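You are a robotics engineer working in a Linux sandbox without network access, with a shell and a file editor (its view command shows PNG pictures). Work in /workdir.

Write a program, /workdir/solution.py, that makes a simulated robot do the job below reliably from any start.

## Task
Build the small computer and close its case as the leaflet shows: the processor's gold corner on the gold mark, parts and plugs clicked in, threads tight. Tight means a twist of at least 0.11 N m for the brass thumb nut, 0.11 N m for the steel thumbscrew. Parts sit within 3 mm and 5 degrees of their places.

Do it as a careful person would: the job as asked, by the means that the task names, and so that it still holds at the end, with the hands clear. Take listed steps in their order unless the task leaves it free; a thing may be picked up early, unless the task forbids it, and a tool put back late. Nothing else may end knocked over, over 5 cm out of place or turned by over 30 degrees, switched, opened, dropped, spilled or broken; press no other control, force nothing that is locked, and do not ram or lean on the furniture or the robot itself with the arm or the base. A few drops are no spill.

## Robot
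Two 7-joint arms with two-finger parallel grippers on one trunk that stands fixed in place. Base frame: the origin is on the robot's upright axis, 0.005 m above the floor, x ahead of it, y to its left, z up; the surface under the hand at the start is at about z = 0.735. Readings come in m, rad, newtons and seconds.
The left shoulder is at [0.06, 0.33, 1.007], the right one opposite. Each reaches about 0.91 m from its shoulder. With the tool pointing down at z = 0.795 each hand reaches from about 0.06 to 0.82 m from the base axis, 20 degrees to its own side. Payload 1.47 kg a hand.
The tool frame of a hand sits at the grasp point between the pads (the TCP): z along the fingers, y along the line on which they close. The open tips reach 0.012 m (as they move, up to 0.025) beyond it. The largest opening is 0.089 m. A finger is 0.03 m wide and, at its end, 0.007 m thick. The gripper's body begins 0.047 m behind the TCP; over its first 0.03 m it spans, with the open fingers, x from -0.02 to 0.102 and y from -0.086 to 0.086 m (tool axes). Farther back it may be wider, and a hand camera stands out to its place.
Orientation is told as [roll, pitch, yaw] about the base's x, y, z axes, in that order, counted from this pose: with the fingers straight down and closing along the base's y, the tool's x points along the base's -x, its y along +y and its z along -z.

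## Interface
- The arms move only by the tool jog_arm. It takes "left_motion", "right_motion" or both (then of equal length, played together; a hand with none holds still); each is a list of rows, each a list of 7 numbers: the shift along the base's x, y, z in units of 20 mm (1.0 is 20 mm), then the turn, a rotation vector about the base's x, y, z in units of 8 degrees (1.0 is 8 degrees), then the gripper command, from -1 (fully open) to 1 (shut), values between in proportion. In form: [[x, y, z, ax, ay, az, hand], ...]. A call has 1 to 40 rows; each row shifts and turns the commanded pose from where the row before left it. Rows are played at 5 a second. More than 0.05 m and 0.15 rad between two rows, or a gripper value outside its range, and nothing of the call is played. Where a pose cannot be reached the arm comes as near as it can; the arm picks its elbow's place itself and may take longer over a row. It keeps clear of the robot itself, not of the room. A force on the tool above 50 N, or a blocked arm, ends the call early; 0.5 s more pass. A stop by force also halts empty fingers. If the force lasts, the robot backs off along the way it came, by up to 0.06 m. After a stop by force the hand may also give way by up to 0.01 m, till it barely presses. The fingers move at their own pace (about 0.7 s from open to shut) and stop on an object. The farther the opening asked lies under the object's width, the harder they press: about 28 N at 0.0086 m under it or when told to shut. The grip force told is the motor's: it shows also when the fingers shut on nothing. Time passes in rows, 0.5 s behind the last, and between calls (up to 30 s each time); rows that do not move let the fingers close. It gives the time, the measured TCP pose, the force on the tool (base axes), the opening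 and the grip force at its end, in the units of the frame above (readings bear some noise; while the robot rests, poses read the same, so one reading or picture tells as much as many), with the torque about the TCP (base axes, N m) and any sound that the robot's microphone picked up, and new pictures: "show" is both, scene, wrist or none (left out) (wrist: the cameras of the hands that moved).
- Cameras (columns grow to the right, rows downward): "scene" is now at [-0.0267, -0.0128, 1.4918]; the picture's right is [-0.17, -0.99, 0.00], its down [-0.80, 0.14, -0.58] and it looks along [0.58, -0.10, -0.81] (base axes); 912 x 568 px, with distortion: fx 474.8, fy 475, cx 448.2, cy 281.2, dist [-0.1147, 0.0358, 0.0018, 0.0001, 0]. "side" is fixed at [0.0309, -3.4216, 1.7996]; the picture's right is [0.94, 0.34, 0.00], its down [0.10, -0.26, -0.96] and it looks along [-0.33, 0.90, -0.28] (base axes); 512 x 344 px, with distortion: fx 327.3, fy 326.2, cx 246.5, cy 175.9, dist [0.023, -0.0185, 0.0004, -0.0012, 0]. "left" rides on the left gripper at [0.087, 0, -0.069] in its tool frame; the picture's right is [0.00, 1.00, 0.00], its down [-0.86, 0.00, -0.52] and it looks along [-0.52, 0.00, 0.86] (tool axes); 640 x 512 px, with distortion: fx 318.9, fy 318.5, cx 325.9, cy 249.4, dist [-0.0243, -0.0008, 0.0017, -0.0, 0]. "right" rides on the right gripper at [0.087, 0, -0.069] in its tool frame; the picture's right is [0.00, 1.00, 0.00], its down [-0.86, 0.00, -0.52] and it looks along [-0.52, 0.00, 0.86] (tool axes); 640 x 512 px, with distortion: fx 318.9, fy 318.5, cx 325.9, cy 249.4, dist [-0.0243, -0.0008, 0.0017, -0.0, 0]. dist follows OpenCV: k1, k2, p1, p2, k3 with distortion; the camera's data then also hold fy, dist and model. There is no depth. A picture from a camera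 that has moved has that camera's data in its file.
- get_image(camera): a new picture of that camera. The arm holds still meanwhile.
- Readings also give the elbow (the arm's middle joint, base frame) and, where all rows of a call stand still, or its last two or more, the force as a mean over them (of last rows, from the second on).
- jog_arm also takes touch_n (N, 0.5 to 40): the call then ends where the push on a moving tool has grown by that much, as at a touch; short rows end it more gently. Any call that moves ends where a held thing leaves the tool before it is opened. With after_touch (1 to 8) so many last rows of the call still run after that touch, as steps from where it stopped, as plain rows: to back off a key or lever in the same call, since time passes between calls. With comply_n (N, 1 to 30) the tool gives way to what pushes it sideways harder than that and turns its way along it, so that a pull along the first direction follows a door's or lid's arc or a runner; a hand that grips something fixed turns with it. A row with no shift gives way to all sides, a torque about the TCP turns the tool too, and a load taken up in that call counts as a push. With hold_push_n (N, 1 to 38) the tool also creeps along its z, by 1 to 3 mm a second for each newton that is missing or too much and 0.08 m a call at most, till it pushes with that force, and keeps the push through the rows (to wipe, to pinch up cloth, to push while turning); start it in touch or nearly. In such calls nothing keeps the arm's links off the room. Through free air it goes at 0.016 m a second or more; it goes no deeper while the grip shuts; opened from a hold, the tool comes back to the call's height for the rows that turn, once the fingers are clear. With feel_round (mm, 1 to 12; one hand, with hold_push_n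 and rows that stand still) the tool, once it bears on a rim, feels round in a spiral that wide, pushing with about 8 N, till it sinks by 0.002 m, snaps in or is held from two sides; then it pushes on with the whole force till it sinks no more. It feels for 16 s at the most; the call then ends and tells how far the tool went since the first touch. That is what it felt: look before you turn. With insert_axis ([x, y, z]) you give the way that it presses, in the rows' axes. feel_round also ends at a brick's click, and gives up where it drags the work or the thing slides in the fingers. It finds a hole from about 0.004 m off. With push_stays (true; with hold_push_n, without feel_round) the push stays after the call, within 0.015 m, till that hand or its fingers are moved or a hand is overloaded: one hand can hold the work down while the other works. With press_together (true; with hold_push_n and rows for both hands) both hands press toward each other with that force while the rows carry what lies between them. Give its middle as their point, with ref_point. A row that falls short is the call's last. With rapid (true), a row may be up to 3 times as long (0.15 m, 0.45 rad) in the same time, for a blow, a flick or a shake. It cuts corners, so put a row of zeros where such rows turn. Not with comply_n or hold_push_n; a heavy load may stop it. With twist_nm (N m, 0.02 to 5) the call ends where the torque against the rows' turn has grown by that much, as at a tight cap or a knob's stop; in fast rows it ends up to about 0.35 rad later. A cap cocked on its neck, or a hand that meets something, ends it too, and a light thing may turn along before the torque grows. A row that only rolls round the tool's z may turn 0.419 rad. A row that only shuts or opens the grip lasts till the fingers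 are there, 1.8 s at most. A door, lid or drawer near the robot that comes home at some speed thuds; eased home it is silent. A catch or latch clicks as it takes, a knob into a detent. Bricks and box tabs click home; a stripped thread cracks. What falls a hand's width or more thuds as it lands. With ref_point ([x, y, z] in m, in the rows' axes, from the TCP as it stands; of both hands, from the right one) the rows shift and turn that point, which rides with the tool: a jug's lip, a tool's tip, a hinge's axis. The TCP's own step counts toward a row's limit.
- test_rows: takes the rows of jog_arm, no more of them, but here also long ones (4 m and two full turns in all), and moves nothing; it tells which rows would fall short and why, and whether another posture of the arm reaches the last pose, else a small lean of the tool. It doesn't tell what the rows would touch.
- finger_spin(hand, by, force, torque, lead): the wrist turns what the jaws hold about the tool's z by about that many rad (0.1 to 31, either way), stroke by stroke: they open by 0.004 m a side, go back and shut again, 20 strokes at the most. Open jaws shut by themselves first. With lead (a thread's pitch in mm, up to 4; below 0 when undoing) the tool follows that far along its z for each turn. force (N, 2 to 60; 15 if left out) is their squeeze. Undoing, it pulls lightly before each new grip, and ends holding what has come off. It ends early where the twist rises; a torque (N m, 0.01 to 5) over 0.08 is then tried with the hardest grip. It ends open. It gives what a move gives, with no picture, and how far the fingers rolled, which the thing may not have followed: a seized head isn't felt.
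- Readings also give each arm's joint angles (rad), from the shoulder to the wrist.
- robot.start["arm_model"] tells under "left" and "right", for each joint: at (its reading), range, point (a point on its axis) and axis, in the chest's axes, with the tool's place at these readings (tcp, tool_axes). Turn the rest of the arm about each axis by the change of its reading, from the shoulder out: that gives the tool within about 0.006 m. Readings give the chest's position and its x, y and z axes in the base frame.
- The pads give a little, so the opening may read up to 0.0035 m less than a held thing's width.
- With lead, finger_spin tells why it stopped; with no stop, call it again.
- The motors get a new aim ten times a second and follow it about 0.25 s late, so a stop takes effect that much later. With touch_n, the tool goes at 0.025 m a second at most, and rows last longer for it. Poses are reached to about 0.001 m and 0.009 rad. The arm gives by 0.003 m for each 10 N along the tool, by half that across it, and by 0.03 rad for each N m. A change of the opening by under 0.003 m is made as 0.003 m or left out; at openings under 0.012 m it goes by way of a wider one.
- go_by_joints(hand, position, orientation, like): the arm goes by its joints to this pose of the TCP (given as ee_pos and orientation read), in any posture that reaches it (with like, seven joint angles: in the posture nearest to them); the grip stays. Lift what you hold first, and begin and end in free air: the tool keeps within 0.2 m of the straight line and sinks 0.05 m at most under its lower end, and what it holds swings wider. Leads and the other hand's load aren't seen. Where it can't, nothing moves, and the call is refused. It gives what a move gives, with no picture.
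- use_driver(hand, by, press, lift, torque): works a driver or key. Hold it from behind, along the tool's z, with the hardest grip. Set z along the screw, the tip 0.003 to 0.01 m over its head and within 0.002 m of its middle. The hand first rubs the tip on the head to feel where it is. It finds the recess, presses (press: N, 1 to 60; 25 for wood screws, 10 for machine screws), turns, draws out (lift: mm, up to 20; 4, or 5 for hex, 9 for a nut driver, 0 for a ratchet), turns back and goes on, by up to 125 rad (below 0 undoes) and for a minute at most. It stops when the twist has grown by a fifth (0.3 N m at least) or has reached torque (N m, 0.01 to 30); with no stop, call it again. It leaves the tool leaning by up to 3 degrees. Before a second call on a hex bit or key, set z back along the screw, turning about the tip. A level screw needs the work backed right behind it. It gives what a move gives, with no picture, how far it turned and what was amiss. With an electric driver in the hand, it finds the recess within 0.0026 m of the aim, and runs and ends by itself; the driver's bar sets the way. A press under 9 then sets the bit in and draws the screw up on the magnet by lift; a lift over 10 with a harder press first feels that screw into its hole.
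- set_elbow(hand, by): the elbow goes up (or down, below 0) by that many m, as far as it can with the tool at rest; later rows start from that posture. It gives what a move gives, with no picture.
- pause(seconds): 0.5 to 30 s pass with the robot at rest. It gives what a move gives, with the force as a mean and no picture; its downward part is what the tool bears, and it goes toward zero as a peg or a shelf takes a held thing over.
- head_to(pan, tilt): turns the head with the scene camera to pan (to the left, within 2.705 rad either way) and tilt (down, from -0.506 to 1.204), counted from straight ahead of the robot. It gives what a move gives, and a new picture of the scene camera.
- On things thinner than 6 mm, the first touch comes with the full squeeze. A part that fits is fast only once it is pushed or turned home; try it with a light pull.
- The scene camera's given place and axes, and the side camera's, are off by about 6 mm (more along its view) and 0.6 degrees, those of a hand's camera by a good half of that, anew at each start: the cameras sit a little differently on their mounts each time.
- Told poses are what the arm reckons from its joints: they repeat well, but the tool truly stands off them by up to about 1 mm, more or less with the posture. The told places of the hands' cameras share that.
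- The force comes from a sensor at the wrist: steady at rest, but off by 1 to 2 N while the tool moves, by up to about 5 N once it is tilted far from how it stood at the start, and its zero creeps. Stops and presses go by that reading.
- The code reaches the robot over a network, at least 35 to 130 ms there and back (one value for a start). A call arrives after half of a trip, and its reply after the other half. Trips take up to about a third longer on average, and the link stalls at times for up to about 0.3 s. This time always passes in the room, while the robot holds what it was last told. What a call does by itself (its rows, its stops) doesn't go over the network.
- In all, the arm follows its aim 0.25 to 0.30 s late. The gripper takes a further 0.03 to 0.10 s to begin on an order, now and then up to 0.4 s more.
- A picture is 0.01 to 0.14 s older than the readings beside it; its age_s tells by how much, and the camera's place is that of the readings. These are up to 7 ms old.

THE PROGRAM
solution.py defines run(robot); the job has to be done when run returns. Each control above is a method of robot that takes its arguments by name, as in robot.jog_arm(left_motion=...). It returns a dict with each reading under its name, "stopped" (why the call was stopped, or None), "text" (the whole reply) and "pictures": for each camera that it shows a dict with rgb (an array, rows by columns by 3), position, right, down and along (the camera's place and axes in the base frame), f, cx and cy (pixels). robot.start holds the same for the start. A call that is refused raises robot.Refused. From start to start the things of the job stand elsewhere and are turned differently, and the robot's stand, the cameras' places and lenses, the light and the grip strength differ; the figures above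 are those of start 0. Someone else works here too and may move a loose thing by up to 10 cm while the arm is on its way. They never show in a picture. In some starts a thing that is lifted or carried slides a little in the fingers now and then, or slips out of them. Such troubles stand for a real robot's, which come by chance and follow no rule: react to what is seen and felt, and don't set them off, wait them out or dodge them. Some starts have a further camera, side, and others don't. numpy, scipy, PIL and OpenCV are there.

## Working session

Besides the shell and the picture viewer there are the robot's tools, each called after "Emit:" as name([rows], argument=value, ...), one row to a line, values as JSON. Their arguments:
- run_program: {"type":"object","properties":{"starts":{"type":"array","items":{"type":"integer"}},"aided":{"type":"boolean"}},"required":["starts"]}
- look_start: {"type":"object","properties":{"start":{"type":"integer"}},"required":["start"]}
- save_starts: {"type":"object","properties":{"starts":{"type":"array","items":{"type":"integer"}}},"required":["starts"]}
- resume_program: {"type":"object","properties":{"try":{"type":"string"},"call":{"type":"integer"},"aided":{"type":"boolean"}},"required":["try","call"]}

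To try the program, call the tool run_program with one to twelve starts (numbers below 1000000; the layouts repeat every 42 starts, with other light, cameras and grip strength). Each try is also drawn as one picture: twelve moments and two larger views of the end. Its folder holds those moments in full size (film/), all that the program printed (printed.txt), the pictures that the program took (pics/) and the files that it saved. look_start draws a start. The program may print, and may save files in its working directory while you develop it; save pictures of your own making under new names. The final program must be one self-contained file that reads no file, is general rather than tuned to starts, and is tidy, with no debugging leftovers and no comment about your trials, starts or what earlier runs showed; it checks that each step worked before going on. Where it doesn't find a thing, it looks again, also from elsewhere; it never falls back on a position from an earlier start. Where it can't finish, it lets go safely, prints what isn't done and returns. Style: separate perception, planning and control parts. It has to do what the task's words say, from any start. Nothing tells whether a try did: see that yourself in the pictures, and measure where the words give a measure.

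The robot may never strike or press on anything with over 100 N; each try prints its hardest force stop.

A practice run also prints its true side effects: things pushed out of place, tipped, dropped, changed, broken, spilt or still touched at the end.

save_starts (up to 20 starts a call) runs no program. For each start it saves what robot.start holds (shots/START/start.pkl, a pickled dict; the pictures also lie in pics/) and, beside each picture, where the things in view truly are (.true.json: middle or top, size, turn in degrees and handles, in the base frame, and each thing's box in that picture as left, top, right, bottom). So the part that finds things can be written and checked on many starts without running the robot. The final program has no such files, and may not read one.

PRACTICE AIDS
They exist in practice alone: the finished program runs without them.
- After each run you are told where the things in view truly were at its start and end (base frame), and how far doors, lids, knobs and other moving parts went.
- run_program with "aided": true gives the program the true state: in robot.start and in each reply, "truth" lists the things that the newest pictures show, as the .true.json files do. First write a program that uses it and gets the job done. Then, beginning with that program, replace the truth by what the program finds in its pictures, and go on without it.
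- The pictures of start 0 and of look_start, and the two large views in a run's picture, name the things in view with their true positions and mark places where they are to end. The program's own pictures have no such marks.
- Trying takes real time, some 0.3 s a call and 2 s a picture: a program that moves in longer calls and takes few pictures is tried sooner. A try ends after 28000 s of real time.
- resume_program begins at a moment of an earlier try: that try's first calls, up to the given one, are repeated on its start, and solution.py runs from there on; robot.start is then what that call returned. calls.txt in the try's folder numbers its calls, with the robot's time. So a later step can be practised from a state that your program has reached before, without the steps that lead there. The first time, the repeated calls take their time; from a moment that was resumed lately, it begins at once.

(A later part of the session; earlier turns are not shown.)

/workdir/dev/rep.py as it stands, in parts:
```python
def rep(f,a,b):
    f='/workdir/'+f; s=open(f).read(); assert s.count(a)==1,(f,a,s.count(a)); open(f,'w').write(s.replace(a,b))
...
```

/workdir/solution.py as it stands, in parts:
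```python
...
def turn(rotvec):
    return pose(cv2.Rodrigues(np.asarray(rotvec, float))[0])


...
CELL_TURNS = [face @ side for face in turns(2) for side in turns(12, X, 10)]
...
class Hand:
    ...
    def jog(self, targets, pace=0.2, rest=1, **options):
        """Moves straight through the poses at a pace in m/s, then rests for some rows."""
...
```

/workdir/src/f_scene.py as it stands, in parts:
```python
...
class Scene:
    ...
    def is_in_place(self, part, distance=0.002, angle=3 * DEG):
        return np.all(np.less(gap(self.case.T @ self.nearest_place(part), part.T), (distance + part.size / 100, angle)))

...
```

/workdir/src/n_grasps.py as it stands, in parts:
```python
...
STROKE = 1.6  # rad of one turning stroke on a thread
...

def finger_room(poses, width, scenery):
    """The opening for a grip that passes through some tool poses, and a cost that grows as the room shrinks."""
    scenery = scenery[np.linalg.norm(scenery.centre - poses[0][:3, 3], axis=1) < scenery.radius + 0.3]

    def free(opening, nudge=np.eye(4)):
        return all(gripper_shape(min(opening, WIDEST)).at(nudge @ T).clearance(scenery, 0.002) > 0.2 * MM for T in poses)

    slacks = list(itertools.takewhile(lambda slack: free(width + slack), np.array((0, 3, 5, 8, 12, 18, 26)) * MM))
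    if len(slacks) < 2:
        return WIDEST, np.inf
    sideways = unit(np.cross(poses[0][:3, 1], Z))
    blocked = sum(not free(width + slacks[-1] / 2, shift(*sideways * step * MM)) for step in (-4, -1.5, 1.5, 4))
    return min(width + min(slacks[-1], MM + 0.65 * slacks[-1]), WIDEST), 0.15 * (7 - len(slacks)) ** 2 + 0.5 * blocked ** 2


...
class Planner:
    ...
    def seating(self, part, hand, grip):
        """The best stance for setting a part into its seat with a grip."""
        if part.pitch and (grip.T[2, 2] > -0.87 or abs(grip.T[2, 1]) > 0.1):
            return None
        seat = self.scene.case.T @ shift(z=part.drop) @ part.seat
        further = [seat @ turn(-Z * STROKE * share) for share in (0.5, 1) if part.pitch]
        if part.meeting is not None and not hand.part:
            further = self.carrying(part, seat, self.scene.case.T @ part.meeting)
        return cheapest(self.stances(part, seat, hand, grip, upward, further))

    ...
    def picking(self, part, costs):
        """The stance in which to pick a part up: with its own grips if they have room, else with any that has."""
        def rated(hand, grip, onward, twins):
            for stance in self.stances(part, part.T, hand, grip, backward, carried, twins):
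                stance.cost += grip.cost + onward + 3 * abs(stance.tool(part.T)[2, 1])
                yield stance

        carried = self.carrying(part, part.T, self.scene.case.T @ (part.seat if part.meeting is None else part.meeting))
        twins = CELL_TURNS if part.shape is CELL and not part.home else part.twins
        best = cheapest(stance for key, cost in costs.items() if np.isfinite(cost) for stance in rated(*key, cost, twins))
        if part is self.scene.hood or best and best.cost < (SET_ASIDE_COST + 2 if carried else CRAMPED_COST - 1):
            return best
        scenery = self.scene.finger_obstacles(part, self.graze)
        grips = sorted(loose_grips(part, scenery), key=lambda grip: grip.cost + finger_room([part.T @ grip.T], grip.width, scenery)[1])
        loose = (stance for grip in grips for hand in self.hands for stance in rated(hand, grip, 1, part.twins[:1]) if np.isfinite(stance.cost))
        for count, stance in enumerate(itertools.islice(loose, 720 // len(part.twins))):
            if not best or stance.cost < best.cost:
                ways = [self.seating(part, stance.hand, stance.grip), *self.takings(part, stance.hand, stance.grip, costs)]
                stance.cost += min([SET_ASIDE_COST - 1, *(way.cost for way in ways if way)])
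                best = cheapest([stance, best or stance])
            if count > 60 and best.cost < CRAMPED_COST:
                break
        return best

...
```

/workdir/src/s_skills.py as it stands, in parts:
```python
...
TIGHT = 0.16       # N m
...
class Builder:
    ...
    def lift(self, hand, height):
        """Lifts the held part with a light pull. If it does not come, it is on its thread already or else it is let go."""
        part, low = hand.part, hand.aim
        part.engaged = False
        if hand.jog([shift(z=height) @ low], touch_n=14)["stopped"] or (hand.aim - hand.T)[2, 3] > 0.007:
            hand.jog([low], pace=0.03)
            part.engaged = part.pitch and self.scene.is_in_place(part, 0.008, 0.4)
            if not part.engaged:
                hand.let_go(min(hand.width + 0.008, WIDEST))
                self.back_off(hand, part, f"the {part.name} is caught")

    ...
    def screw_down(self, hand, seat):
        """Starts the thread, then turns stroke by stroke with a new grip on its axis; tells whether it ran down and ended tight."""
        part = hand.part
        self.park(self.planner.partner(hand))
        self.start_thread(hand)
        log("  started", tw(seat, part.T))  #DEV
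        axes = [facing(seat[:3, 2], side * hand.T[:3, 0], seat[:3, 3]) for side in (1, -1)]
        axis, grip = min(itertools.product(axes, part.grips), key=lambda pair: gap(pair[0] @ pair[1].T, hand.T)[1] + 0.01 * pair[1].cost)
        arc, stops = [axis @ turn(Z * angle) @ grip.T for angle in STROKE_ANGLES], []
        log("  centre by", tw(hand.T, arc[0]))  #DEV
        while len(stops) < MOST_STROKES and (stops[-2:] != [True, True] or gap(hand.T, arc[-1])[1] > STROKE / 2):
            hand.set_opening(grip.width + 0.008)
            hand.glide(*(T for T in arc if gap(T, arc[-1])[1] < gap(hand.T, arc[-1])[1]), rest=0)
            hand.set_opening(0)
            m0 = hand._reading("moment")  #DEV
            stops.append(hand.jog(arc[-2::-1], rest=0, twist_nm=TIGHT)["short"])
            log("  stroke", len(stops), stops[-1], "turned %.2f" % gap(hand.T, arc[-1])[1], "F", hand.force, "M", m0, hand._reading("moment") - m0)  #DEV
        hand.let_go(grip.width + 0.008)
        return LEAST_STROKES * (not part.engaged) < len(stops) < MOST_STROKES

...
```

```bash
cd /workdir && cat src/r_hand.py src/t_job.py src/m_paths.py
```

```text
# ======================================================================================
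# Control: the hands, and the skills built from their moves
# ======================================================================================

TOOL_DOWN = pose(np.diag([-1.0, 1.0, -1.0]))


def orientation_of(T):
    """A tool pose's roll, pitch and yaw as the robot counts them. Where they are not unique, any of them will do."""
    with warnings.catch_warnings():
        warnings.simplefilter("ignore")
        return Rotation.from_matrix((T @ TOOL_DOWN)[:3, :3]).as_euler("xyz")


class Failed(Exception):
    """A step did not work out."""


class Blocked(Failed):
    """A hand did not get through."""


class Refusal(Blocked):
    """The robot would not make a move."""


class Stuck(Exception):
    """A hand cannot get free, so the arms must not move any more."""


class Hand:
    """One arm with its gripper and camera. Both hands share the robot's latest readings."""

    def __init__(self, robot, side, readings):
        self.robot, self.side, self.readings = robot, side, readings
        chest = pose(Rotation.from_matrix(np.array(readings["chest axes"]).T).as_matrix(), readings["chest position"])
        self.kinematics = Kinematics(robot.start["arm_model"][side], chest)
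        self.mount, self.error = np.eye(4), np.eye(4)
        self.aim, self.opening = self.T, self.width
        self.part, self.grip, self.fumbles = None, None, 0
        self.clicked, self.at_lead, self.trail = False, False, collections.deque(maxlen=8)

    def _reading(self, name):
        return np.array(self.readings[f"{self.side}_{name}"], float)

    @property
    def T(self):
        told = pose(Rotation.from_euler("xyz", self._reading("orientation")).as_matrix(), self._reading("ee_pos"))
        return self.error @ told @ TOOL_DOWN

    @property
    def joints(self):
        return self._reading("joint angles")

    @property
    def force(self):
        return self._reading("force")

    @property
    def width(self):
        return float(np.clip(self._reading("width"), 0, WIDEST))

    @property
    def load(self):
        """The box round the held part, in the tool's frame."""
        return self.part.bounds.at(inverse(self.grip.T)) if self.part else None

    @property
    def placed(self):
        return gripper_shape(self.width + bool(self.part) * MM).at(self.T)

    def correct(self, change):
        """Takes in by how much the tool truly stands off its reading; that holds until the arm swings elsewhere."""
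        self.error, self.aim = rigid(change @ self.error), rigid(change @ self.aim)
        if self.part:
            self.part.T = self.T @ inverse(self.grip.T)

    def _call(self, control, aim=None, **arguments):
        """Runs a control. The robot goes on from `aim`, or from where the tool is if the call ended early."""
        try:
            reply = getattr(self.robot, control)(**arguments)
        except self.robot.Refused as refusal:
            log("REFUSED", self.side, control, self.joints, {k: np.array(v) for k, v in arguments.items()}, self.readings["left_joint angles"], self.readings["right_joint angles"])  #DEV
            raise Refusal(f"the robot refused a move: {refusal}") from refusal
        self.readings.update(reply)
        reply["short"] = bool(reply["stopped"]) or any("out of reach" in name for name in reply)
        self.aim = self.T if aim is None or reply["short"] else aim
        if self.part:
            self.part.T = self.T @ inverse(self.grip.T)
        heard = str(reply.get("heard"))
        self.clicked = heard.rfind("snap") > heard.rfind("pop") or self.clicked and "pop" not in heard
        log_call(self, control, aim, arguments, reply)  #DEV
        if self.part and self.width < 0.5 * MM:
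            self.part.astray, self.part = True, None
            raise Failed("it slipped out of the fingers")
        if self.part and self.at_lead and self.width < self.grip.width - 1.8 * MM:
            self.grip, self.fumbles = Grip(shift(z=0.02) @ self.grip.T, self.width), np.inf
            raise Failed("the fingers have slid from the plug onto its lead")
        if self.part and self.width < self.grip.width - 6 * MM:
            self.grip, self.fumbles = Grip(self.grip.T, self.width), np.inf
            raise Failed("it has twisted in the fingers")
        return reply

    def jog(self, targets, pace=0.2, rest=1, **options):
        """Moves straight through the poses at a pace in m/s, then rests for some rows."""
        grip, rows, before = float(np.clip(1 - self.opening / (WIDEST / 2), -1, 1)), [], self.aim
        for T in targets:
            step = step_between(before, T)
            count = int(np.ceil(max(np.linalg.norm(step[:3]) / (0.2 * pace), np.linalg.norm(step[3:]) / 0.12, 1e-6)))
            rows += [[*(step / count / np.repeat((0.02, 8 * DEG), 3)).tolist(), grip]] * count
            before = T
        rows += [[0.0] * 6 + [grip]] * rest
        for first in range(0, len(rows), 40):
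            reply = self._call("jog_arm", before, **{f"{self.side}_motion": rows[first:first + 40]}, **options)
            if reply["short"]:
                break
        return reply

    def glide(self, *targets, **options):
        """Moves straight through free air."""
        if self.jog(targets, **options)["short"]:
            raise Blocked(f"the {self.side} hand was stopped on its way")

    def swing(self, *route, halvings=4):
        """Goes through postures by the joints. With a load the robot refuses some wide swings; those are made in halves."""
        for joints in route:
            self.correct(inverse(self.error))
            start, T = self.joints, self.kinematics.forward(joints)[0][0]
            try:
                if self._call("go_by_joints", T, hand=self.side, position=T[:3, 3].tolist(),
                              orientation=orientation_of(T).tolist(), like=joints.tolist())["short"]:
                    raise Blocked(f"the {self.side} arm was stopped on its way")
                self.trail.append(start)
            except Refusal:
                if not halvings:
                    raise
                self.swing((start + joints) / 2, joints, halvings=halvings - 1)

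    def touch(self, step, force, pace):
        """Goes on by a step, up to a touch; tells whether there was one."""
        return self.jog([shift(*step) @ self.aim], pace, touch_n=force)["short"]

    def loaded(self, T, force):
        """The aim at which the springy arm stands at a pose with that much more force on the tool."""
        return stepped(T, -self.kinematics.give(self.joints) @ force)

    def wiggle(self, T, radius):
        """Circles round a pose, out to a radius and back, while pressing down lightly."""
        ways = [min(1, 3 * share, 3 - 3 * share) * bearing(1080 * share) for share in np.linspace(0, 1, 25)]
        self.jog([self.loaded(shift(*radius * way) @ T, 3.5 * Z - 1.5 * way) for way in ways], rest=2)

    def bear_down(self, force, zero):
        """Presses straight down with about that force."""
        self.jog([self.loaded(self.aim, force * Z + zero - self.force)], pace=0.02, rest=2)

    def ease(self):
        """Takes all force off without moving."""
        self.jog([self.T], pace=0.04, rest=2)

    def set_opening(self, opening):
        if abs(opening - self.opening) > MM:
            self.opening = opening
            self.jog([])

    def let_go(self, opening):
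        self.part = None
        self.set_opening(opening)

    def look(self, partner):
        picture = self.robot.get_image(camera=self.side)["pictures"][self.side]
        view = View(picture, self.mount, Shape.join([self.placed, partner.placed]), self.joints)
        view.told = self.error @ view.told
        save_view(view, self)  #DEV
        return view
SETBACKS = Failed, ValueError, IndexError, cv2.error  # the last three come of views that show nothing of use


def persist(skill, *arguments):
    """Tries a skill until it works; if it never does, the last failure stands."""
    for attempts_left in reversed(range(ATTEMPTS)):
        try:
            return skill(*arguments)
        except SETBACKS:
            log("FAILED", traceback.format_exc(0 if isinstance(sys.exc_info()[1], Failed) else 9).strip())  #DEV
            if not attempts_left:
                raise


def run(robot):
    builder = Builder(robot)
    try:
        try:
            persist(builder.survey)
            for part in builder.scene.parts:
                persist(builder.install, part)
        except SETBACKS as failure:
            print(f"Gave up, as {failure}.")
        persist(builder.stand_clear)
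    except (*SETBACKS, Stuck) as failure:
        print(f"The hands stay where they are, as {failure}.")
    missing = [part.name for part in builder.scene.parts if not part.seated]
    print(f"Not done: {', '.join(missing)}." if missing else "The computer is built and its case is closed.")
HAND_BALLS = np.array([(0, side * y, z, r) for side in (-1, 1)
                       for y, z, r in ((0.015, 0.005, 0.025), (0.04, -0.005, 0.025), (0.06, -0.055, 0.03))]
                      + [(0, 0, -0.09, 0.055), (0.094, 0, -0.082, 0.025)])
SHOULDER_BALLS = (0, 0.11), (0.14, 0.06)  # depth under the shoulder and radius
FOLLOW_LIMIT = 1.0  # rad that a joint may turn while the tool goes straight from one pose to the next
BACKHAND_COST = 1.3  # of working with the wrist bent backward: the way there and back is a wide, high swing
LOADED_SWAY = 0.07  # rad that a loaded tool may stray from the shortest turn; beyond that the robot picks a way of its own


class Reach:
    """Postures and joint paths of one arm that keep off the obstacles and off the other arm's balls."""

    def __init__(self, kinematics, obstacles, other_balls=None, load=None):
        self.kinematics, self.obstacles, self.other_balls = kinematics, obstacles, other_balls
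        self.loaded = load is not None
        self.most_sway = LOADED_SWAY if self.loaded else np.pi
        self.hand_balls = HAND_BALLS if load is None else np.vstack([HAND_BALLS, np.c_[load.corners(), np.full(8, 0.005)]])

    def balls(self, joints):
        """Places (postures by balls) and radii of the balls of the arm, then of the hand and its load."""
        tools, places = self.kinematics.forward(joints)
        return (np.concatenate([places, apply(tools, self.hand_balls[:, :3])], 1),
                np.r_[self.kinematics.ball_radii, self.hand_balls[:, 3]])

    def room(self, joints, with_hand=True):
        """The clearance of each ball in each posture; without the hand, that counts against the robot itself only."""
        places, radii = self.balls(joints)
        arm, room = len(self.kinematics.ball_radii), np.ones(places.shape[:2])
        count = len(radii) if with_hand else arm
        room[:, :count] = self.obstacles.distance(places[:, :count])
        for depth, radius in SHOULDER_BALLS:
            room[:, arm:] = np.minimum(room[:, arm:], np.linalg.norm(places[:, arm:] - self.kinematics.shoulder + depth * Z, axis=2) - radius)
        if self.other_balls is not None:
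            others, other_radii = self.other_balls
            apart = cdist(places.reshape(-1, 3), others.reshape(-1, 3)) - np.tile(other_radii, len(others))
            room = np.minimum(room, apart.min(1).reshape(room.shape))
        return room - radii

    def hand_room(self, T):
        """The clearance of the hand and its load at a tool pose, or at each of an array of them."""
        return (self.obstacles.distance(apply(T, self.hand_balls[:, :3])) - self.hand_balls[:, 3]).min(-1)

    def above(self, T):
        """The tool pose, raised until the hand and its load are clear of the obstacles."""
        poses = np.array([shift(z=height) @ T for height in np.arange(0, 0.25, 0.01)])
        room = self.hand_room(poses)
        return poses[np.argmax(room > min(0.02, room.max() - 0.003))]

    def strain(self, joints):
        """How awkward each posture is."""
        swivel = self.kinematics.swivel(self.kinematics.forward(joints)[1])
        return (0.5 * swivel ** 2 + 0.06 * joints[:, 2] ** 2 + 0.04 * joints[:, 4] ** 2
                + 32 * np.maximum(0, 0.25 - self.kinematics.margin(joints)) ** 2
                + 3 * np.maximum(0, 0.8 - joints[:, 3]) + 2 * np.maximum(0, 0.35 - np.abs(joints[:, 5])))

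    def posture(self, poses, near=None, pull=0.05, backhand=BACKHAND_COST):
        """The best posture at the first pose from which the tool can go straight through the others, and its cost."""
        costs, later = 0, None
        for T in reversed(poses):
            joints = self.kinematics.postures(T)
            if not len(joints):
                return None, np.inf
            own = self.strain(joints)
            keep = np.argsort(own)[:70]
            joints, room = joints[keep], self.room(joints[keep], with_hand=False).min(1)
            own = np.where(room > 0.005, own[keep] / len(poses) + 1500 * np.maximum(0, 0.045 - room) ** 2, np.inf)
            if later is not None:
                change = np.abs(joints[:, None] - later).max(2)
                own += (costs + np.where(change < FOLLOW_LIMIT, change ** 2, np.inf)).min(1)
            costs, later = own, joints
        costs = costs + backhand * (later[:, 5] < 0)
        if near is not None:
            costs += pull * np.abs(later - near).max(1) + (0.3 + 2 * self.loaded) * (later[:, 5] * near[5] < 0)
        return later[costs.argmin()], costs.min()

    def passable(self, start, end):
        """Whether the straight way between two postures is free."""
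        room = self.room(np.linspace(start, end, 4 + int(np.abs(end - start).max() / 0.08)))
        return np.all(room > np.minimum(0.025, room[[0, -1]].min(0) - 0.004))

    def legs(self, start, end):
        """The straight way between two postures, cut into legs that are as direct as the robot demands."""
        tools, middle = self.kinematics.forward(np.linspace(start, end, 15))[0], (start + end) / 2
        tips = tools[:, :3, 3]
        if (tips[:, 2].min() > tips[[0, -1], 2].min() - 0.04 and gap(tools[7], halfway(tools[0], tools[-1]))[1] <= self.most_sway
                and np.linalg.norm(tips - np.linspace(tips[0], tips[-1], 15), axis=1).max() < 0.17):
            return [end]
        return self.legs(start, middle) + self.legs(middle, end)

    def stopovers(self, start, end):
        """Postures near the way between two others, with the tool raised or drawn in."""
        for arm_share, roll_share in ((0, 0), (1, 1), (0.5, 0.5), (0, 1), (1, 0), (0.5, 0), (0.5, 1)):
            joints = start + (end - start) * np.r_[[arm_share] * 6, roll_share]
            T = self.kinematics.forward(joints)[0][0]
            inward = unit((0.4, self.kinematics.shoulder[1] * 0.7, T[2, 3]) - T[:3, 3])
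            for offset in (*np.outer((0, 0.04, 0.08, 0.16), Z), -0.1 * T[:3, 2], 0.04 * Z + 0.14 * inward, 0.22 * Z + 0.12 * inward):
                options = self.kinematics.postures(shift(*offset) @ T)
                if len(options):
                    options = options[np.argsort(np.sum((options - joints) ** 2, 1))[:30]]
                    yield options[np.minimum(self.room(options).min(1), 0.04).argmax()]

    def scattered(self, start, end):
        """Easy, free postures scattered round the way between two others, most densely at its ends."""
        chance = np.random.default_rng(0)
        shares, spreads = chance.uniform(-0.5, 1.5, (2000, 1)).clip(0, 1), chance.uniform(0.1, 0.45, (2000, 1))
        joints = start + (end - start) * shares + spreads * chance.normal(size=(2000, 7))
        easy = self.strain(joints) < 0.4 + self.strain(np.array([start, end])).max()
        return joints[easy & (self.kinematics.margin(joints) > 0.08) & (self.room(joints).min(1) > 0.045)][:150]

    def route_among(self, nodes):
        """The quickest free way from the first of some postures to the second, or None. A load is kept low."""
        heights = self.kinematics.forward(nodes)[0][:, 2, 3]
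        times = 0.9 + cdist(nodes, nodes) + 300 * self.loaded * np.maximum(heights - heights[:2].max(), 0) ** 2
        for _ in range(8 * len(nodes)):
            length, before = dijkstra(times, indices=0, return_predecessors=True)
            if not np.isfinite(length[1]):
                break
            path = [1]
            while path[0]:
                path.insert(0, before[path[0]])
            blocked = next((leg for leg in zip(path, path[1:]) if not self.passable(*nodes[list(leg)])), None)
            if blocked is None:
                return [joints for leg in zip(path, path[1:]) for joints in self.legs(*nodes[list(leg)])]
            times[blocked] = np.inf
        return None

    def route(self, start, end, trail, roundabout=True):
        """Postures to pass through on the way from one to another, if any. The trail by which the arm came may lead out again."""
        if self.passable(start, end):
            return self.legs(start, end)
        nodes = np.array([start, end, *trail, *(joints for joints in self.stopovers(start, end) if self.room(joints).min() > 0.015)])
        return self.route_among(nodes) or roundabout and self.route_among(np.vstack([nodes, self.scattered(start, end)]))


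def tool_to_see(target, direction, distance, toward):
    """The tool pose that puts the camera at a distance from the target, on the `toward` side of the fingers."""
    sight = facing(-direction, toward, target + direction * distance)
    return sight @ turn(Z * np.pi / 2) @ turn(X * -8 * DEG) @ inverse(CAMERA_ON_TOOL)
```

```bash
cd /workdir && cat dev/devlog.py | head -70 && grep -n "out of reach" runs/034_start130/log.txt | cut -c1-330 | head -5
```

```text
import pickle, time, traceback, os, sys
cv2.setNumThreads(1)
LOG=open('log.txt','w')
np.set_printoptions(precision=2,suppress=True,linewidth=200,legacy='1.25')
def log(*a): print(*a,file=LOG,flush=True)
NCALL=[0]; TAG=['survey']
PLAIN=('time','stopped','text','pictures','short','truth','chest position','chest axes','head pan, tilt')
def pp(T): return np.r_[T[:3,3]*1e3,Rotation.from_matrix(T[:3,:3]).as_euler('xyz',degrees=True)].round(1)
def tw(A,B): return (twist_between(A,B)*np.repeat((1e3,1/DEG),3)).round(2)
def log_call(hand,control,aim,arguments,reply):
    NCALL[0]+=1
    extra={k:v for k,v in reply.items() if k not in PLAIN and not k.startswith(('left_','right_','stopped','stops so')) and 'joints allow' not in k}
    opts={k:v for k,v in arguments.items() if k not in('hand','position','orientation','like','insert_axis') and 'motion' not in k}
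    if 'like' in arguments and np.abs(hand.joints-arguments['like']).max()>0.12: extra['UNLIKE']=(hand.joints-arguments['like']).round(2).tolist()
    log('      #%d t=%.1f'%(NCALL[0],reply['time']),hand.side[0].upper(),control[:3],opts or '','p',(hand.T[:3,3]*1e3).round(1),'err',None if aim is None else ((hand.T-aim)[:3,3]*1e3).round(1),'F',hand.force.round(1),'w %.1f'%(hand.width*1e3),(reply['stopped'] or '').replace('the force on the tool changed by as much as was asked','TOUCH').split('; the commanded')[0],extra or '',*(['q',hand.joints] if 'like' in arguments else []))
def save_view(v,hand):
    NCALL[0]+=1; v.n=NCALL[0]
    pickle.dump(dict(touch=None,rgb=v.rgb,told=v.told,K=v.K,dist=v.dist,tool=hand.T,width=hand.width,side=hand.side,q=hand.joints,tag=TAG[0],blinds=[getattr(v.blinds,n) for n in Shape.FIELDS]),open('v_%03d_%s_%s.pkl'%(NCALL[0],hand.side,TAG[0]),'wb'))
def note_fit(scene,part,fit,views):
    if views: pickle.dump(dict(part=part.name,guess=part.T,T=fit.T,views=[(v.n,v.T) for v in views],things=[t.T for t in scene.things]),open('f_%03d_%s%s.pkl'%(NCALL[0],TAG[0],'' if isinstance(part,Part) else '_holder'),'wb'))
def note_trace(B,part,pairs,views):
    pickle.dump(dict(part=part.name,former=B.overview.T,pairs=[(a.n,b.n) for a,b in pairs],views=[v.n for v in views],things=[(t.T,getattr(t,'home',None),getattr(t,'seated',0),t.misses) for t in B.scene.things]),open('t_%03d_%s.pkl'%(NCALL[0],TAG[0]),'wb'))
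161:      #136 t=288.8 R jog  p [687.3 -23.7 903.9] err [-0.3 -0.7  2.7] F [6.3 1.6 3. ] w 17.7  {'right hand out of reach, approached as far as the arm can': 'row 15 (row 15: the arm is stretched; short by 0.001 m and 0.105 rad)'}
173:      #145 t=306.7 R jog  p [688.  -22.7 902.6] err [2.5 7.5 1. ] F [-0.3  0.5 -0.2] w 26.8  {'right hand out of reach, approached as far as the arm can': 'row 3 (row 3: joint 4 at its end (1 is at the shoulder); short by 0.002 m and 0.087 rad)'}
216:      #186 t=381.0 R jog  p [687.4 -24.1 903.6] err [-0.1 -0.4  2.7] F [12.   2.4  1.9] w 18.1  {'right hand out of reach, approached as far as the arm can': 'row 15 (row 15: the arm is stretched; short by 0.002 m and 0.105 rad)'}
225:      #193 t=394.6 R jog {'twist_nm': 0.16} p [686.2 -21.6 902. ] err [-2.   2.6  0.4] F [11.4  8.9 -0.2] w 18.1  {'right hand out of reach, approached as far as the arm can': 'row 14 (row 14: the arm is stretched; short by 0.001 m and 0.052 rad)'}
230:      #197 t=404.5 R jog {'twist_nm': 0.16} p [686.4 -22.6 901. ] err [-1.8  1.6 -0.6] F [ 6.3 10.2  0. ] w 17.7  {'right hand out of reach, approached as far as the arm can': 'row 14 (row 14: the arm is stretched; short by 0.001 m and 0.052 rad)'}
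```

```bash
cd /workdir && cat src/f_scene.py
```

```text
BENCH_HEIGHT = 0.738
BENCH_BY_CASE = shift_mm(-242, 645)
LEAST_MERIT, SURE_MERIT = 0.25, 0.42


class Scene:
    """Where the things are, as far as the pictures have shown."""

    def __init__(self, parts):
        self.case, self.bench, self.leaflet, self.tray = (Thing(*named) for named in (
            ("case", CASE), ("bench", BENCH), ("leaflet", LEAFLET), ("tray", TRAY)))
        self.card_rack, self.disk_rack = Thing("card holder", CARD_RACK), Thing("disk holder", DISK_RACK)
        self.parts, self.hood = parts, next(part for part in parts if part.shape is HOOD)
        self.things = [self.case, self.bench, self.leaflet, self.tray, self.card_rack, self.disk_rack, *parts]

    @property
    def level(self):
        return self.case.T[2, 3]

    def scenery(self, *without):
        return Shape.join([FLOOR] + [thing.placed for thing in self.things if thing.T is not None and thing not in without])

    def held_by(self, thing):
        return [part for part in self.parts if part.home and part.home[0] == thing.name]

    def holder_of(self, part):
        return next((thing for thing in self.things if part in self.held_by(thing)), None)

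    def loose_parts(self):
        return [part for part in self.parts if part.T is not None and not part.home and part is not self.hood]

    def is_behind_case(self, part):
        x, y, _ = apply(inverse(self.case.T) @ part.T, part.middle)
        return x > 0.118 and abs(y) < 0.2

    def nearest_place(self, part):
        """Of the poses in the case that seat a part, the one nearest to how it stands."""
        return min((part.seat @ twin for twin in part.twins), key=lambda place: gap(self.case.T @ place, part.T)[1])

    def is_in_place(self, part, distance=0.002, angle=3 * DEG):
        return np.all(np.less(gap(self.case.T @ self.nearest_place(part), part.T), (distance + part.size / 100, angle)))

    def laden(self, thing):
        """The shape of a thing with the parts that it holds, and the scenery round them."""
        held = self.held_by(thing)
        return Shape.join([thing.shape, *(part.shape.at(part.home[1]) for part in held)]), self.scenery(thing, *held)

    def move(self, thing, T):
        """Gives a thing a new pose, or none; the parts that it holds go with it."""
        thing.T = T
        for part in self.held_by(thing):
            part.T = None if T is None else T @ part.home[1]

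    def obstacles(self, *without):
        """Coarse boxes for the arms to keep off; until the case is found, room for any layout."""
        if self.case.T is None:
            walls = [WALLS[:1].at(flat_pose(x, 0.5, 0.7, yaw * DEG)) for x, yaw in ((0.1, 16), (0.65, -16))]
            return Shape.join([TRUNK, *walls, Shape.of(box((150, 2000), 3000, (0, 900), GREY), box((720, 2000), 3000, (0, 1010), GREY))])
        boxes = [TRUNK, WALLS.at(self.bench.T), CASE_BULK.at(self.case.T)]
        if self.hood.T is None or self.disk_rack.T is None:
            boxes.append(BENCH.at(self.bench.T @ shift(z=0.16)))
        return Shape.join(boxes + [thing.bulk.at(thing.T) for thing in self.things[1:] if thing.T is not None and thing not in without
                                   and (thing.T[2, 3] < self.level + 0.06 or thing is self.hood)])

    def finger_obstacles(self, part, graze):
        """All that the fingers must keep off when they handle a part, less the depth by which they may graze it."""
        shape = Shape.join([self.scenery(part, self.bench), Shape.join([BENCH, WALLS]).at(self.bench.T @ shift_mm(z=-1))])
        shape.half -= graze
        return shape

    def find_case(self, views):
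        """Finds the case roughly; the bench and the leaflet get a first place beside it."""
        ground = Shape.of(box(9000, 9000, (700, 725), BENCH_BLUE))
        T = sweep(CASE, shift(0.57, 0, BENCH_HEIGHT), 0.22, 30, views, ground)[1]
        fit = fit_shape(CASE, T, freedom(T, (7, 7, 9), (0.3, 0.3, 2)), clearest_views(views, CASE.at(T), ground, 1), ground, 5, 2)
        log("find_case", round(fit.support, 2), fit.count, pp(fit.T))  #DEV
        if fit.support > 0.4 and fit.count > 500:
            self.case.T = flat_pose(*fit.T[:3, 3], yaw_of(fit.T))
            self.bench.T, self.leaflet.T = self.case.T @ BENCH_BY_CASE, self.case.T @ shift(0.18, 0.33)
        return self.case.T is not None

    def calibrate(self, views, shifts, turns):
        """Fits the case in each view, then solves for its pose and for the errors of the cameras' mounts."""
        mounts = list({id(view.mount): view.mount for view in views}.values())
        ground = FLOOR.at(shift(z=self.level))
        ground.colour = BENCH.colour
        fits = [fit_shape(CASE, self.case.T, freedom(self.case.T, shifts, turns), [view], ground, 5, 2) for view in views]
        usable = [(view, fit) for view, fit in zip(views, fits) if fit.count > 300 and fit.support > 0.4]
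        arm_error = np.diag(np.repeat((0.35 * MM, 0.04 * DEG), 3) ** 2)
        weights = [np.linalg.cholesky(np.linalg.inv(9 * fit.covariance + arm_error)).T for _, fit in usable]

        def residuals(unknown):
            case, errors = twisted(self.case.T, unknown[:6]), unknown[6:].reshape(-1, 6)
            mount_of = {id(mount): twisted(np.eye(4), error) for mount, error in zip(mounts, errors)}
            apart = [case[2, :2] / (0.03 * DEG), (errors / np.repeat((8 * MM, 0.5 * DEG), 3)).ravel()]
            for (view, fit), weight in zip(usable, weights):
                seen = view.told @ mount_of[id(view.mount)] @ inverse(view.T) @ fit.T
                apart.append(weight @ twist_between(case, seen))
                if view.touch is not None:
                    apart.append((apply(inverse(seen), view.touch)[2:] - BOARD_TOP * MM) / (0.1 * MM))
            return np.concatenate(apart)

        solution = least_squares(residuals, np.zeros(6 + 6 * len(mounts)), loss="soft_l1", x_scale=MM)
        log("calibrate", len(usable), np.array([f.support for f in fits]), "touch", np.array([apply(inverse(f.T), v.touch)[2] * 1e3 - 16 for v, f in usable if v.touch is not None]), "rms", np.sqrt(np.mean(solution.fun ** 2)).round(2), solution.x * 1e3)  #DEV
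        change = twisted(self.case.T, solution.x[:6]) @ inverse(self.case.T)
        for thing in self.things:
            thing.T = None if thing.T is None else change @ thing.T
        for mount, error in zip(mounts, solution.x[6:].reshape(-1, 6)):
            mount[:] = twisted(np.eye(4), error)
        return all(sum(view.mount is mount for view, _ in usable) >= 4 for mount in mounts)

    def fit(self, thing, guess, free, views, tries=1, trace=None):
        shape, scenery = self.laden(thing)
        views = clearest_views(views, shape.at(guess), scenery)
        fit = fit_shape(shape, guess, free, views, scenery, min(1.6 + 35 * thing.size, 6), tries)
        fit.colour = colour_agreement(shape.at(fit.T), views, scenery)
        fit.presence = trace.presence(fit.T) if trace else 0
        buried = scenery.distance(apply(fit.T, thing.middle)) < -MM
        fit.doubts = sum(gap(T, fit.T)[0] < 0.006 for T in thing.misses) + 5 * buried + 3 * self.lacks_support(thing, fit.T)
        return fit

    def follow_case(self, views):
        """The fit of the case in each view. If the widest view hardly shows it in its place, it is first looked for round that."""
        def fit_each():
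            shape = Shape.join([CASE, HOOD.at(self.hood.home[1])]) if self.hood.seated else CASE
            scenery = self.scenery(self.case, self.hood.seated and self.hood)
            fits = [fit_shape(shape, self.case.T, freedom(self.case.T, 1.3, 0.18), [view], scenery, 5) for view in views]
            log("    anchor", *("%.2f %d %s" % (fit.support, fit.count, tw(self.case.T, fit.T)) for fit in fits))  #DEV
            return fits

        fits = fit_each()
        widest = max(fits, key=lambda fit: fit.count, default=Fit(None))
        if widest.count > 150 and widest.support < 0.4:
            found = self.search(self.case, [self.case.T], 0.11, 30, views)
            if found.support > widest.support + 0.08:
                self.move(self.case, flat_pose(*found.T[:2, 3], self.level, yaw_of(found.T)))
                return fit_each()
        return fits

    def anchor(self, views):
        """For each view, the correction that puts the case in its place: the arm's error."""
        fits = self.follow_case(views)
        good = [fit.count > 80 and fit.support > 0.3 for fit in fits]
        drift = sum(twist_between(self.case.T, fit.T) * usable for fit, usable in zip(fits, good)) / 4
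        self.move(self.case, twisted(self.case.T, drift * (1, 1, 0, 0, 0, 1)))
        return [self.case.T @ inverse(fit.T) if usable else np.eye(4) for fit, usable in zip(fits, good)]

    def follow(self, thing, views, shifts, turns, frame=None, further=4):
        """Fits a thing near where it is thought to be, or further off if it is not there; tells its support, or 0 if it is not seen."""
        frame = shift(*apply(thing.T, thing.middle)) if frame is None else frame
        free = freedom(thing.T, shifts, turns, frame)
        near, far = self.fit(thing, thing.T, free, views), self.fit(thing, thing.T, (free.T * further).T, views, 3)
        fit = max(near, far, key=lambda fit: fit.support * np.sqrt(max(near.count, far.count))
                  - 0.17 * np.linalg.norm(twist_between(thing.T, fit.T) @ np.linalg.pinv(free)))
        log("    follow", thing.name, "near %.2f far %.2f c %.2f n %d" % (near.support, far.support, fit.colour, fit.count), "moved", tw(frame, fit.T @ inverse(thing.T) @ frame))  #DEV
        note_fit(self, thing, fit, views)  #DEV
        seen = (fit.support - 0.18) * np.sqrt(fit.count) > 1.2 and (fit.colour > 0.1 or fit.support > 0.45)
        if seen:
            self.move(thing, fit.T)
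        return fit.support * seen

    def stands_out(self, part):
        """Whether a held part's outline shows. The cell mirrors its surroundings, and the black plug is lost in the dark at its socket."""
        return part.shape is not CELL and not (part.shape is POWER_PLUG and self.is_in_place(part, 0.04, np.pi))

    def follow_held(self, part, views, pads):
        """Fits a part between the pads of a hand. If two views hardly show it there, it may have swung or slid far between them."""
        guesses = [pads @ turn(Y * angle * DEG) @ inverse(pads) @ part.T for angle in (-50, -30, -10, 10, 30, 50)]
        guesses += [shift(*slide * unit(pads[:3, 1] * pads[2, 1] - Z)) @ part.T for slide in (0.011, 0.02)]
        play = (1, 0.4, 1), (0.5, 2, 0.5), pads
        if part.shape is POWER_PLUG:  # its lead and its shadow look much like it, so a shift needs more evidence
            play = (0.7, 0.3, 0.7), (0.3, 1.3, 0.3), pads, (6, 1, 6, 1, 6, 1)
        support = self.follow(part, views, *play)
        if support < 0.39 and len(views) > 1:
            fits = [self.fit(part, T, freedom(T, (3, 0.5, 3), (0.5, 6, 0.5), pads), views, 3) for T in guesses]
            best = max(fits, key=lambda fit: fit.support)
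            log("    swung %.2f" % best.support, tw(pads, best.T @ inverse(part.T) @ pads))  #DEV
            if best.support > max(0.42, support + 0.1):
                part.T = best.T
                self.follow(part, views, *play)

    def is_perched(self, thing, T):
        """Whether a loose thing would lie on or lean against something other than the bench."""
        return thing.shape.at(T).corners()[:, 2].min() > self.level + 0.003 or thing.slant(T, thing.rests) > 10 * DEG

    def lacks_support(self, thing, T):
        """Whether a part with no lead to hang on would be perched where there is nothing to bear it."""
        return (thing in self.parts and thing.meeting is None and self.is_perched(thing, T)
                and thing.shape.at(T).clearance(self.scenery(thing, self.bench), 0.005) > 0.004)

    def follow_resting(self, part, views):
        """Fits a part that rests on something, after the holder that it stands in; tells its support."""
        holder = self.holder_of(part)
        if holder not in (None, self.case) and not self.follow(holder, views, (1, 1, 0), (0, 0, 0.4)):
            return 0
        height, tilt = (0.7, 0.8) if not holder and self.is_perched(part, part.T) else (0.3, 0.1)
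        return self.follow(part, views, (1.5, 1.5, height), (tilt, tilt, 0.05 / part.size), further=(4, 4, 1, 1, 1, 4))

    def settle(self, part, views):
        """Lets a loose part tilt or rise, if that fits the views clearly better."""
        frame = shift(*apply(part.T, part.middle))
        level, free = (self.fit(part, part.T, freedom(part.T, *play, frame), views, 3)
                       for play in (((2, 2, 0.1), (0, 0, 3)), (2, (4, 4, 3))))
        log("    settle", part.name, "%.2f %.2f" % (level.support, free.support), tw(part.T, level.T), tw(part.T, free.T))  #DEV
        part.T = free.T if free.support > level.support + 0.08 else level.T

    def orient(self, part, views, doubted=False):
        """Adds what the views show of a part's markings to the evidence on its way round, and takes the likeliest way."""
        if part.shape in MARKINGS:
            markings, scenery = MARKINGS[part.shape], self.scenery(part)
            views = clearest_views(views, part.placed, scenery, 12 if part.shape is FAN else 4)
            scores = [sum(markings.likeness(part.T @ way, view, scenery) for view in views) for way in markings.ways]
            part.evidence = np.add(part.evidence, scores) - doubted * markings.doubt * np.eye(len(scores))[0]
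            log("    orient", part.name, np.array(scores), part.evidence)  #DEV
            best = markings.ways[part.evidence.argmax()]
            part.home, part.origin = (place and (place[0], place[1] @ best) for place in (part.home, part.origin))
            self.relocate(part, part.T @ best)

    @staticmethod
    def relocate(part, T):
        """Gives a part a pose that may count its ways round otherwise. The evidence on them holds on if it has hardly moved."""
        kept = 0
        if part.shape in MARKINGS and part.T is not None:
            ways = MARKINGS[part.shape].ways
            gaps = np.array([[gap(T @ new, part.T @ old) for old in ways] for new in ways])
            order = gaps[..., 1].argmin(1)
            kept = np.broadcast_to(part.evidence, len(ways))[order] * np.all(gaps[0, order[0]] < (0.015, 0.4))
        part.T, part.evidence = T, kept

    def search(self, thing, guesses, reach, leeway, views, trace=None):
        """The best fit of a thing that rests near one of the guesses."""
        shape, scenery = self.laden(thing)
        found = sorted((sweep(shape, T, reach, leeway, views, scenery, trace) for T in guesses), key=lambda hit: -hit[0])
        log("  swept", [((apply(T, thing.middle)[:2] * 1e3).astype(int).tolist(), round(s, 2)) for s, T in found[:4]])  #DEV
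        fits, play = [Fit(None)], 1.2 + 8 * thing.size
        for score, T in found[:8 if trace else 3 + len(found) // 12]:
            if score > 0.6 * found[0][0]:
                height, tilt = (4, 7) if self.is_perched(thing, T) else (0.1, 0)
                free = freedom(T, (play, play, height), (tilt, tilt, 1.5 + 0.1 / thing.size), shift(*apply(T, thing.middle)))
                fits += [self.fit(thing, T @ way, free, views, 1, trace) for way in turns(1 + (thing is self.hood))]
        fits.sort(key=lambda fit: -fit.merit)
        log("search", thing.name, *("(%.2f s%.2f c%.2f p%.2f n%d %s)" % (f.merit, f.support, f.colour, f.presence, f.count, (apply(f.T, thing.middle) * 1e3).round()) for f in fits[:3] if f.T is not None))  #DEV
        return fits[0]

    def find_near(self, thing, guesses, leeway, views):
        """Finds a large thing within some 14 cm of a guess, by a finer search if need be; tells whether it was found."""
        fit = self.search(thing, guesses, 0.14, leeway, views)
        if fit.support < 0.35:
            tiles = [shift(x, y) @ T for T in guesses for x, y in itertools.product((-0.085, 0, 0.085), repeat=2)]
            fit = max(fit, self.search(thing, tiles, 0.045, leeway, views), key=lambda fit: fit.support)
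        if fit.support > 0.22:
            self.move(thing, fit.T)
        return fit.support > 0.22

    def find_fixtures(self, views):
        """Finds the bench, the leaflet, the hood and the holders, with the parts that stand in them."""
        self.move(self.case, self.case.T)
        self.bench.T, self.leaflet.T = self.case.T @ BENCH_BY_CASE, None
        self.bench.T = fit_shape(BENCH, self.bench.T, freedom(self.bench.T, (8, 8, 0), (0, 0, 0.3), self.case.T), views,
                                 Shape.join([self.scenery(self.bench), TRUNK]), 12).T
        return all([self.find_near(thing, [self.case.T @ shift(x, y) for x in xs], leeway, views) for thing, xs, y, leeway in (
            (self.hood, (-0.08, 0.04, 0.16), -0.43, 90), (self.leaflet, (0.22,), 0.33, 15), (self.tray, (-0.17,), 0.11, 15),
            (self.disk_rack, (-0.1,), 0.42, 60), (self.card_rack, (0.08,), 0.37, 45))])

    def bench_spots(self, part, views):
        """The places on the bench that have a part's colours; for a plug, the places on the power supply that its lead reaches."""
        if part.meeting is not None:
            return apply(self.case.T, [(part.berth[0, 3] + x, y, SUPPLY_TOP * MM) for x in (-0.02, 0, 0.02) for y in (-0.145, -0.12, -0.095)])
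        hiding = Shape.join([TRUNK, self.scenery(part, self.bench)[1:]])
        height = part.shape.at(part.rests[0]).centre[:, 2].max()
        grid = apply(self.bench.T, np.dstack(np.broadcast_arrays(*np.ogrid[0:0.6:0.003, -1.24:-0.01:0.003], height)))
        return colour_spots(part.shape, np.median(part.bounds.half), grid, views, hiding, 10 if part.pitch else 6) - height * Z

    def fit_at_home(self, part, views, trace):
        """The fit of a part in its holder, which is looked for first."""
        holder = self.holder_of(part)
        if not holder or holder is not self.case and not self.find_near(holder, [holder.T], 90, views):
            return Fit(None)
        T = holder.T @ part.home[1]
        fit = self.fit(part, T, freedom(T, 1.5, 1.5), views, 2, trace)
        log("  at home", part.name, "s%.2f c%.2f p%.2f n%d" % (fit.support, fit.colour, fit.presence, fit.count), tw(T, fit.T))  #DEV
        fit.support += -0.1 if holder is self.case else 0.1
        return fit

    def find(self, part, views, trace=None):
        """Finds a part in its holder, where its trace is, or else lying or leaning on the bench; tells the merit of the best fit."""
        def enter(fit, merit):
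            ranked.append((merit, fit))
            ranked.sort(key=lambda entry: -entry[0])

        def weigh(guesses, odds=1.0):
            fit = self.search(part, guesses, 0.008 if trace else 0.8 * min(part.size, 0.025), 180, views, trace)
            enter(fit, odds * fit.merit)

        ranked, at_home = [], self.fit_at_home(part, views, trace)
        enter(at_home, 1.1 * at_home.merit + 0.04)
        for T in part.misses[-1:]:
            unmoved = self.fit(part, T, freedom(T, 2, 3), views, 3, trace)
            enter(unmoved, 0.8 * unmoved.merit)
        if trace:
            weigh(trace.flat_poses())
            weigh(trace.tipped_poses(), 0.88)
        else:
            places = self.bench_spots(part, views)
            for count, rest in enumerate(part.rests):
                if count < 2 or ranked[0][0] < SURE_MERIT + 0.08:
                    weigh([shift(*place) @ rest for place in places])
            for _, fit in ranked[:3]:
                if fit.merit > 0.6 * LEAST_MERIT and ranked[0][0] < SURE_MERIT:
                    foot = shift(*apply(fit.T, part.middle)[:2], part.shape.at(fit.T).corners()[:, 2].min())
                    weigh([foot @ T for T in part.leanings()], 0.88)
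        best = ranked[0][1]
        if best.merit > LEAST_MERIT:
            if best is at_home:
                part.T = best.T
            else:
                self.relocate(part, best.T)
                part.home = None
                self.settle(part, views)
            part.astray = best.merit < SURE_MERIT
            self.orient(part, views)
        return best.merit
```

```bash
cd /workdir && python3 - <<'P'
exec(open('/workdir/dev/rep.py').read())
rep('src/n_grasps.py','''def finger_room(''','''def stroke_from(T):
    """The poses through which a stroke turns a part down its thread."""
    return [T @ turn(-Z * STROKE * share) for share in (0.5, 1)]


def finger_room(''')
rep('src/n_grasps.py','''        further = [seat @ turn(-Z * STROKE * share) for share in (0.5, 1) if part.pitch]
''','''        further = stroke_from(seat) if part.pitch else []
''')
rep('src/n_grasps.py','''        twins = CELL_TURNS if''','''        if self.scene.is_on_thread(part):
            carried = stroke_from(part.T)
        twins = CELL_TURNS if''')
rep('src/f_scene.py','''    def laden(self''','''    def is_on_thread(self, part):
        return bool(part.pitch) and self.is_in_place(part, 0.008, 0.4)

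    def laden(self''')
rep('src/s_skills.py','part.pitch and self.scene.is_in_place(part, 0.008, 0.4)','self.scene.is_on_thread(part)')
rep('src/s_skills.py','stops.append(hand.jog(arc[-2::-1], rest=0, twist_nm=TIGHT)["short"])','stops.append(bool(hand.jog(arc[-2::-1], rest=0, twist_nm=TIGHT)["stopped"]))')
P
grep -h "twist_nm" runs/034_start130/log.txt | tail -3 | cut -c1-300; FINAL=1 ./build.sh && wc solution.py && awk '{l=length($0); if(l>150)a++; else if(l>140)b++; else if(l>130)c++; else if(l>120)d++} END{print a,b,c,d}' solution.py
```

```text
      #265 t=571.9 R jog {'twist_nm': 0.16} p [686.  -25.8 901.6] err [-2.2 -1.6 -0. ] F [-1.3  6.9 -0.5] w 18.1  
      #269 t=579.5 R jog {'twist_nm': 0.16} p [682.6 -31.3 902. ] err [-5.6 -7.1  0.4] F [-0.6  2.6 -0.2] w 17.7 stopped in row 3 (right hand): the torque grew by the amount asked 
      #273 t=583.9 R jog {'twist_nm': 0.16} p [686.3 -30.7 902.1] err [-1.9 -6.5  0.5] F [ 0.4 -0.5  0.1] w 17.7 stopped in row 3 (right hand): the torque grew by the amount asked 
  2830  19231 157244 solution.py
1 13 57 95
```

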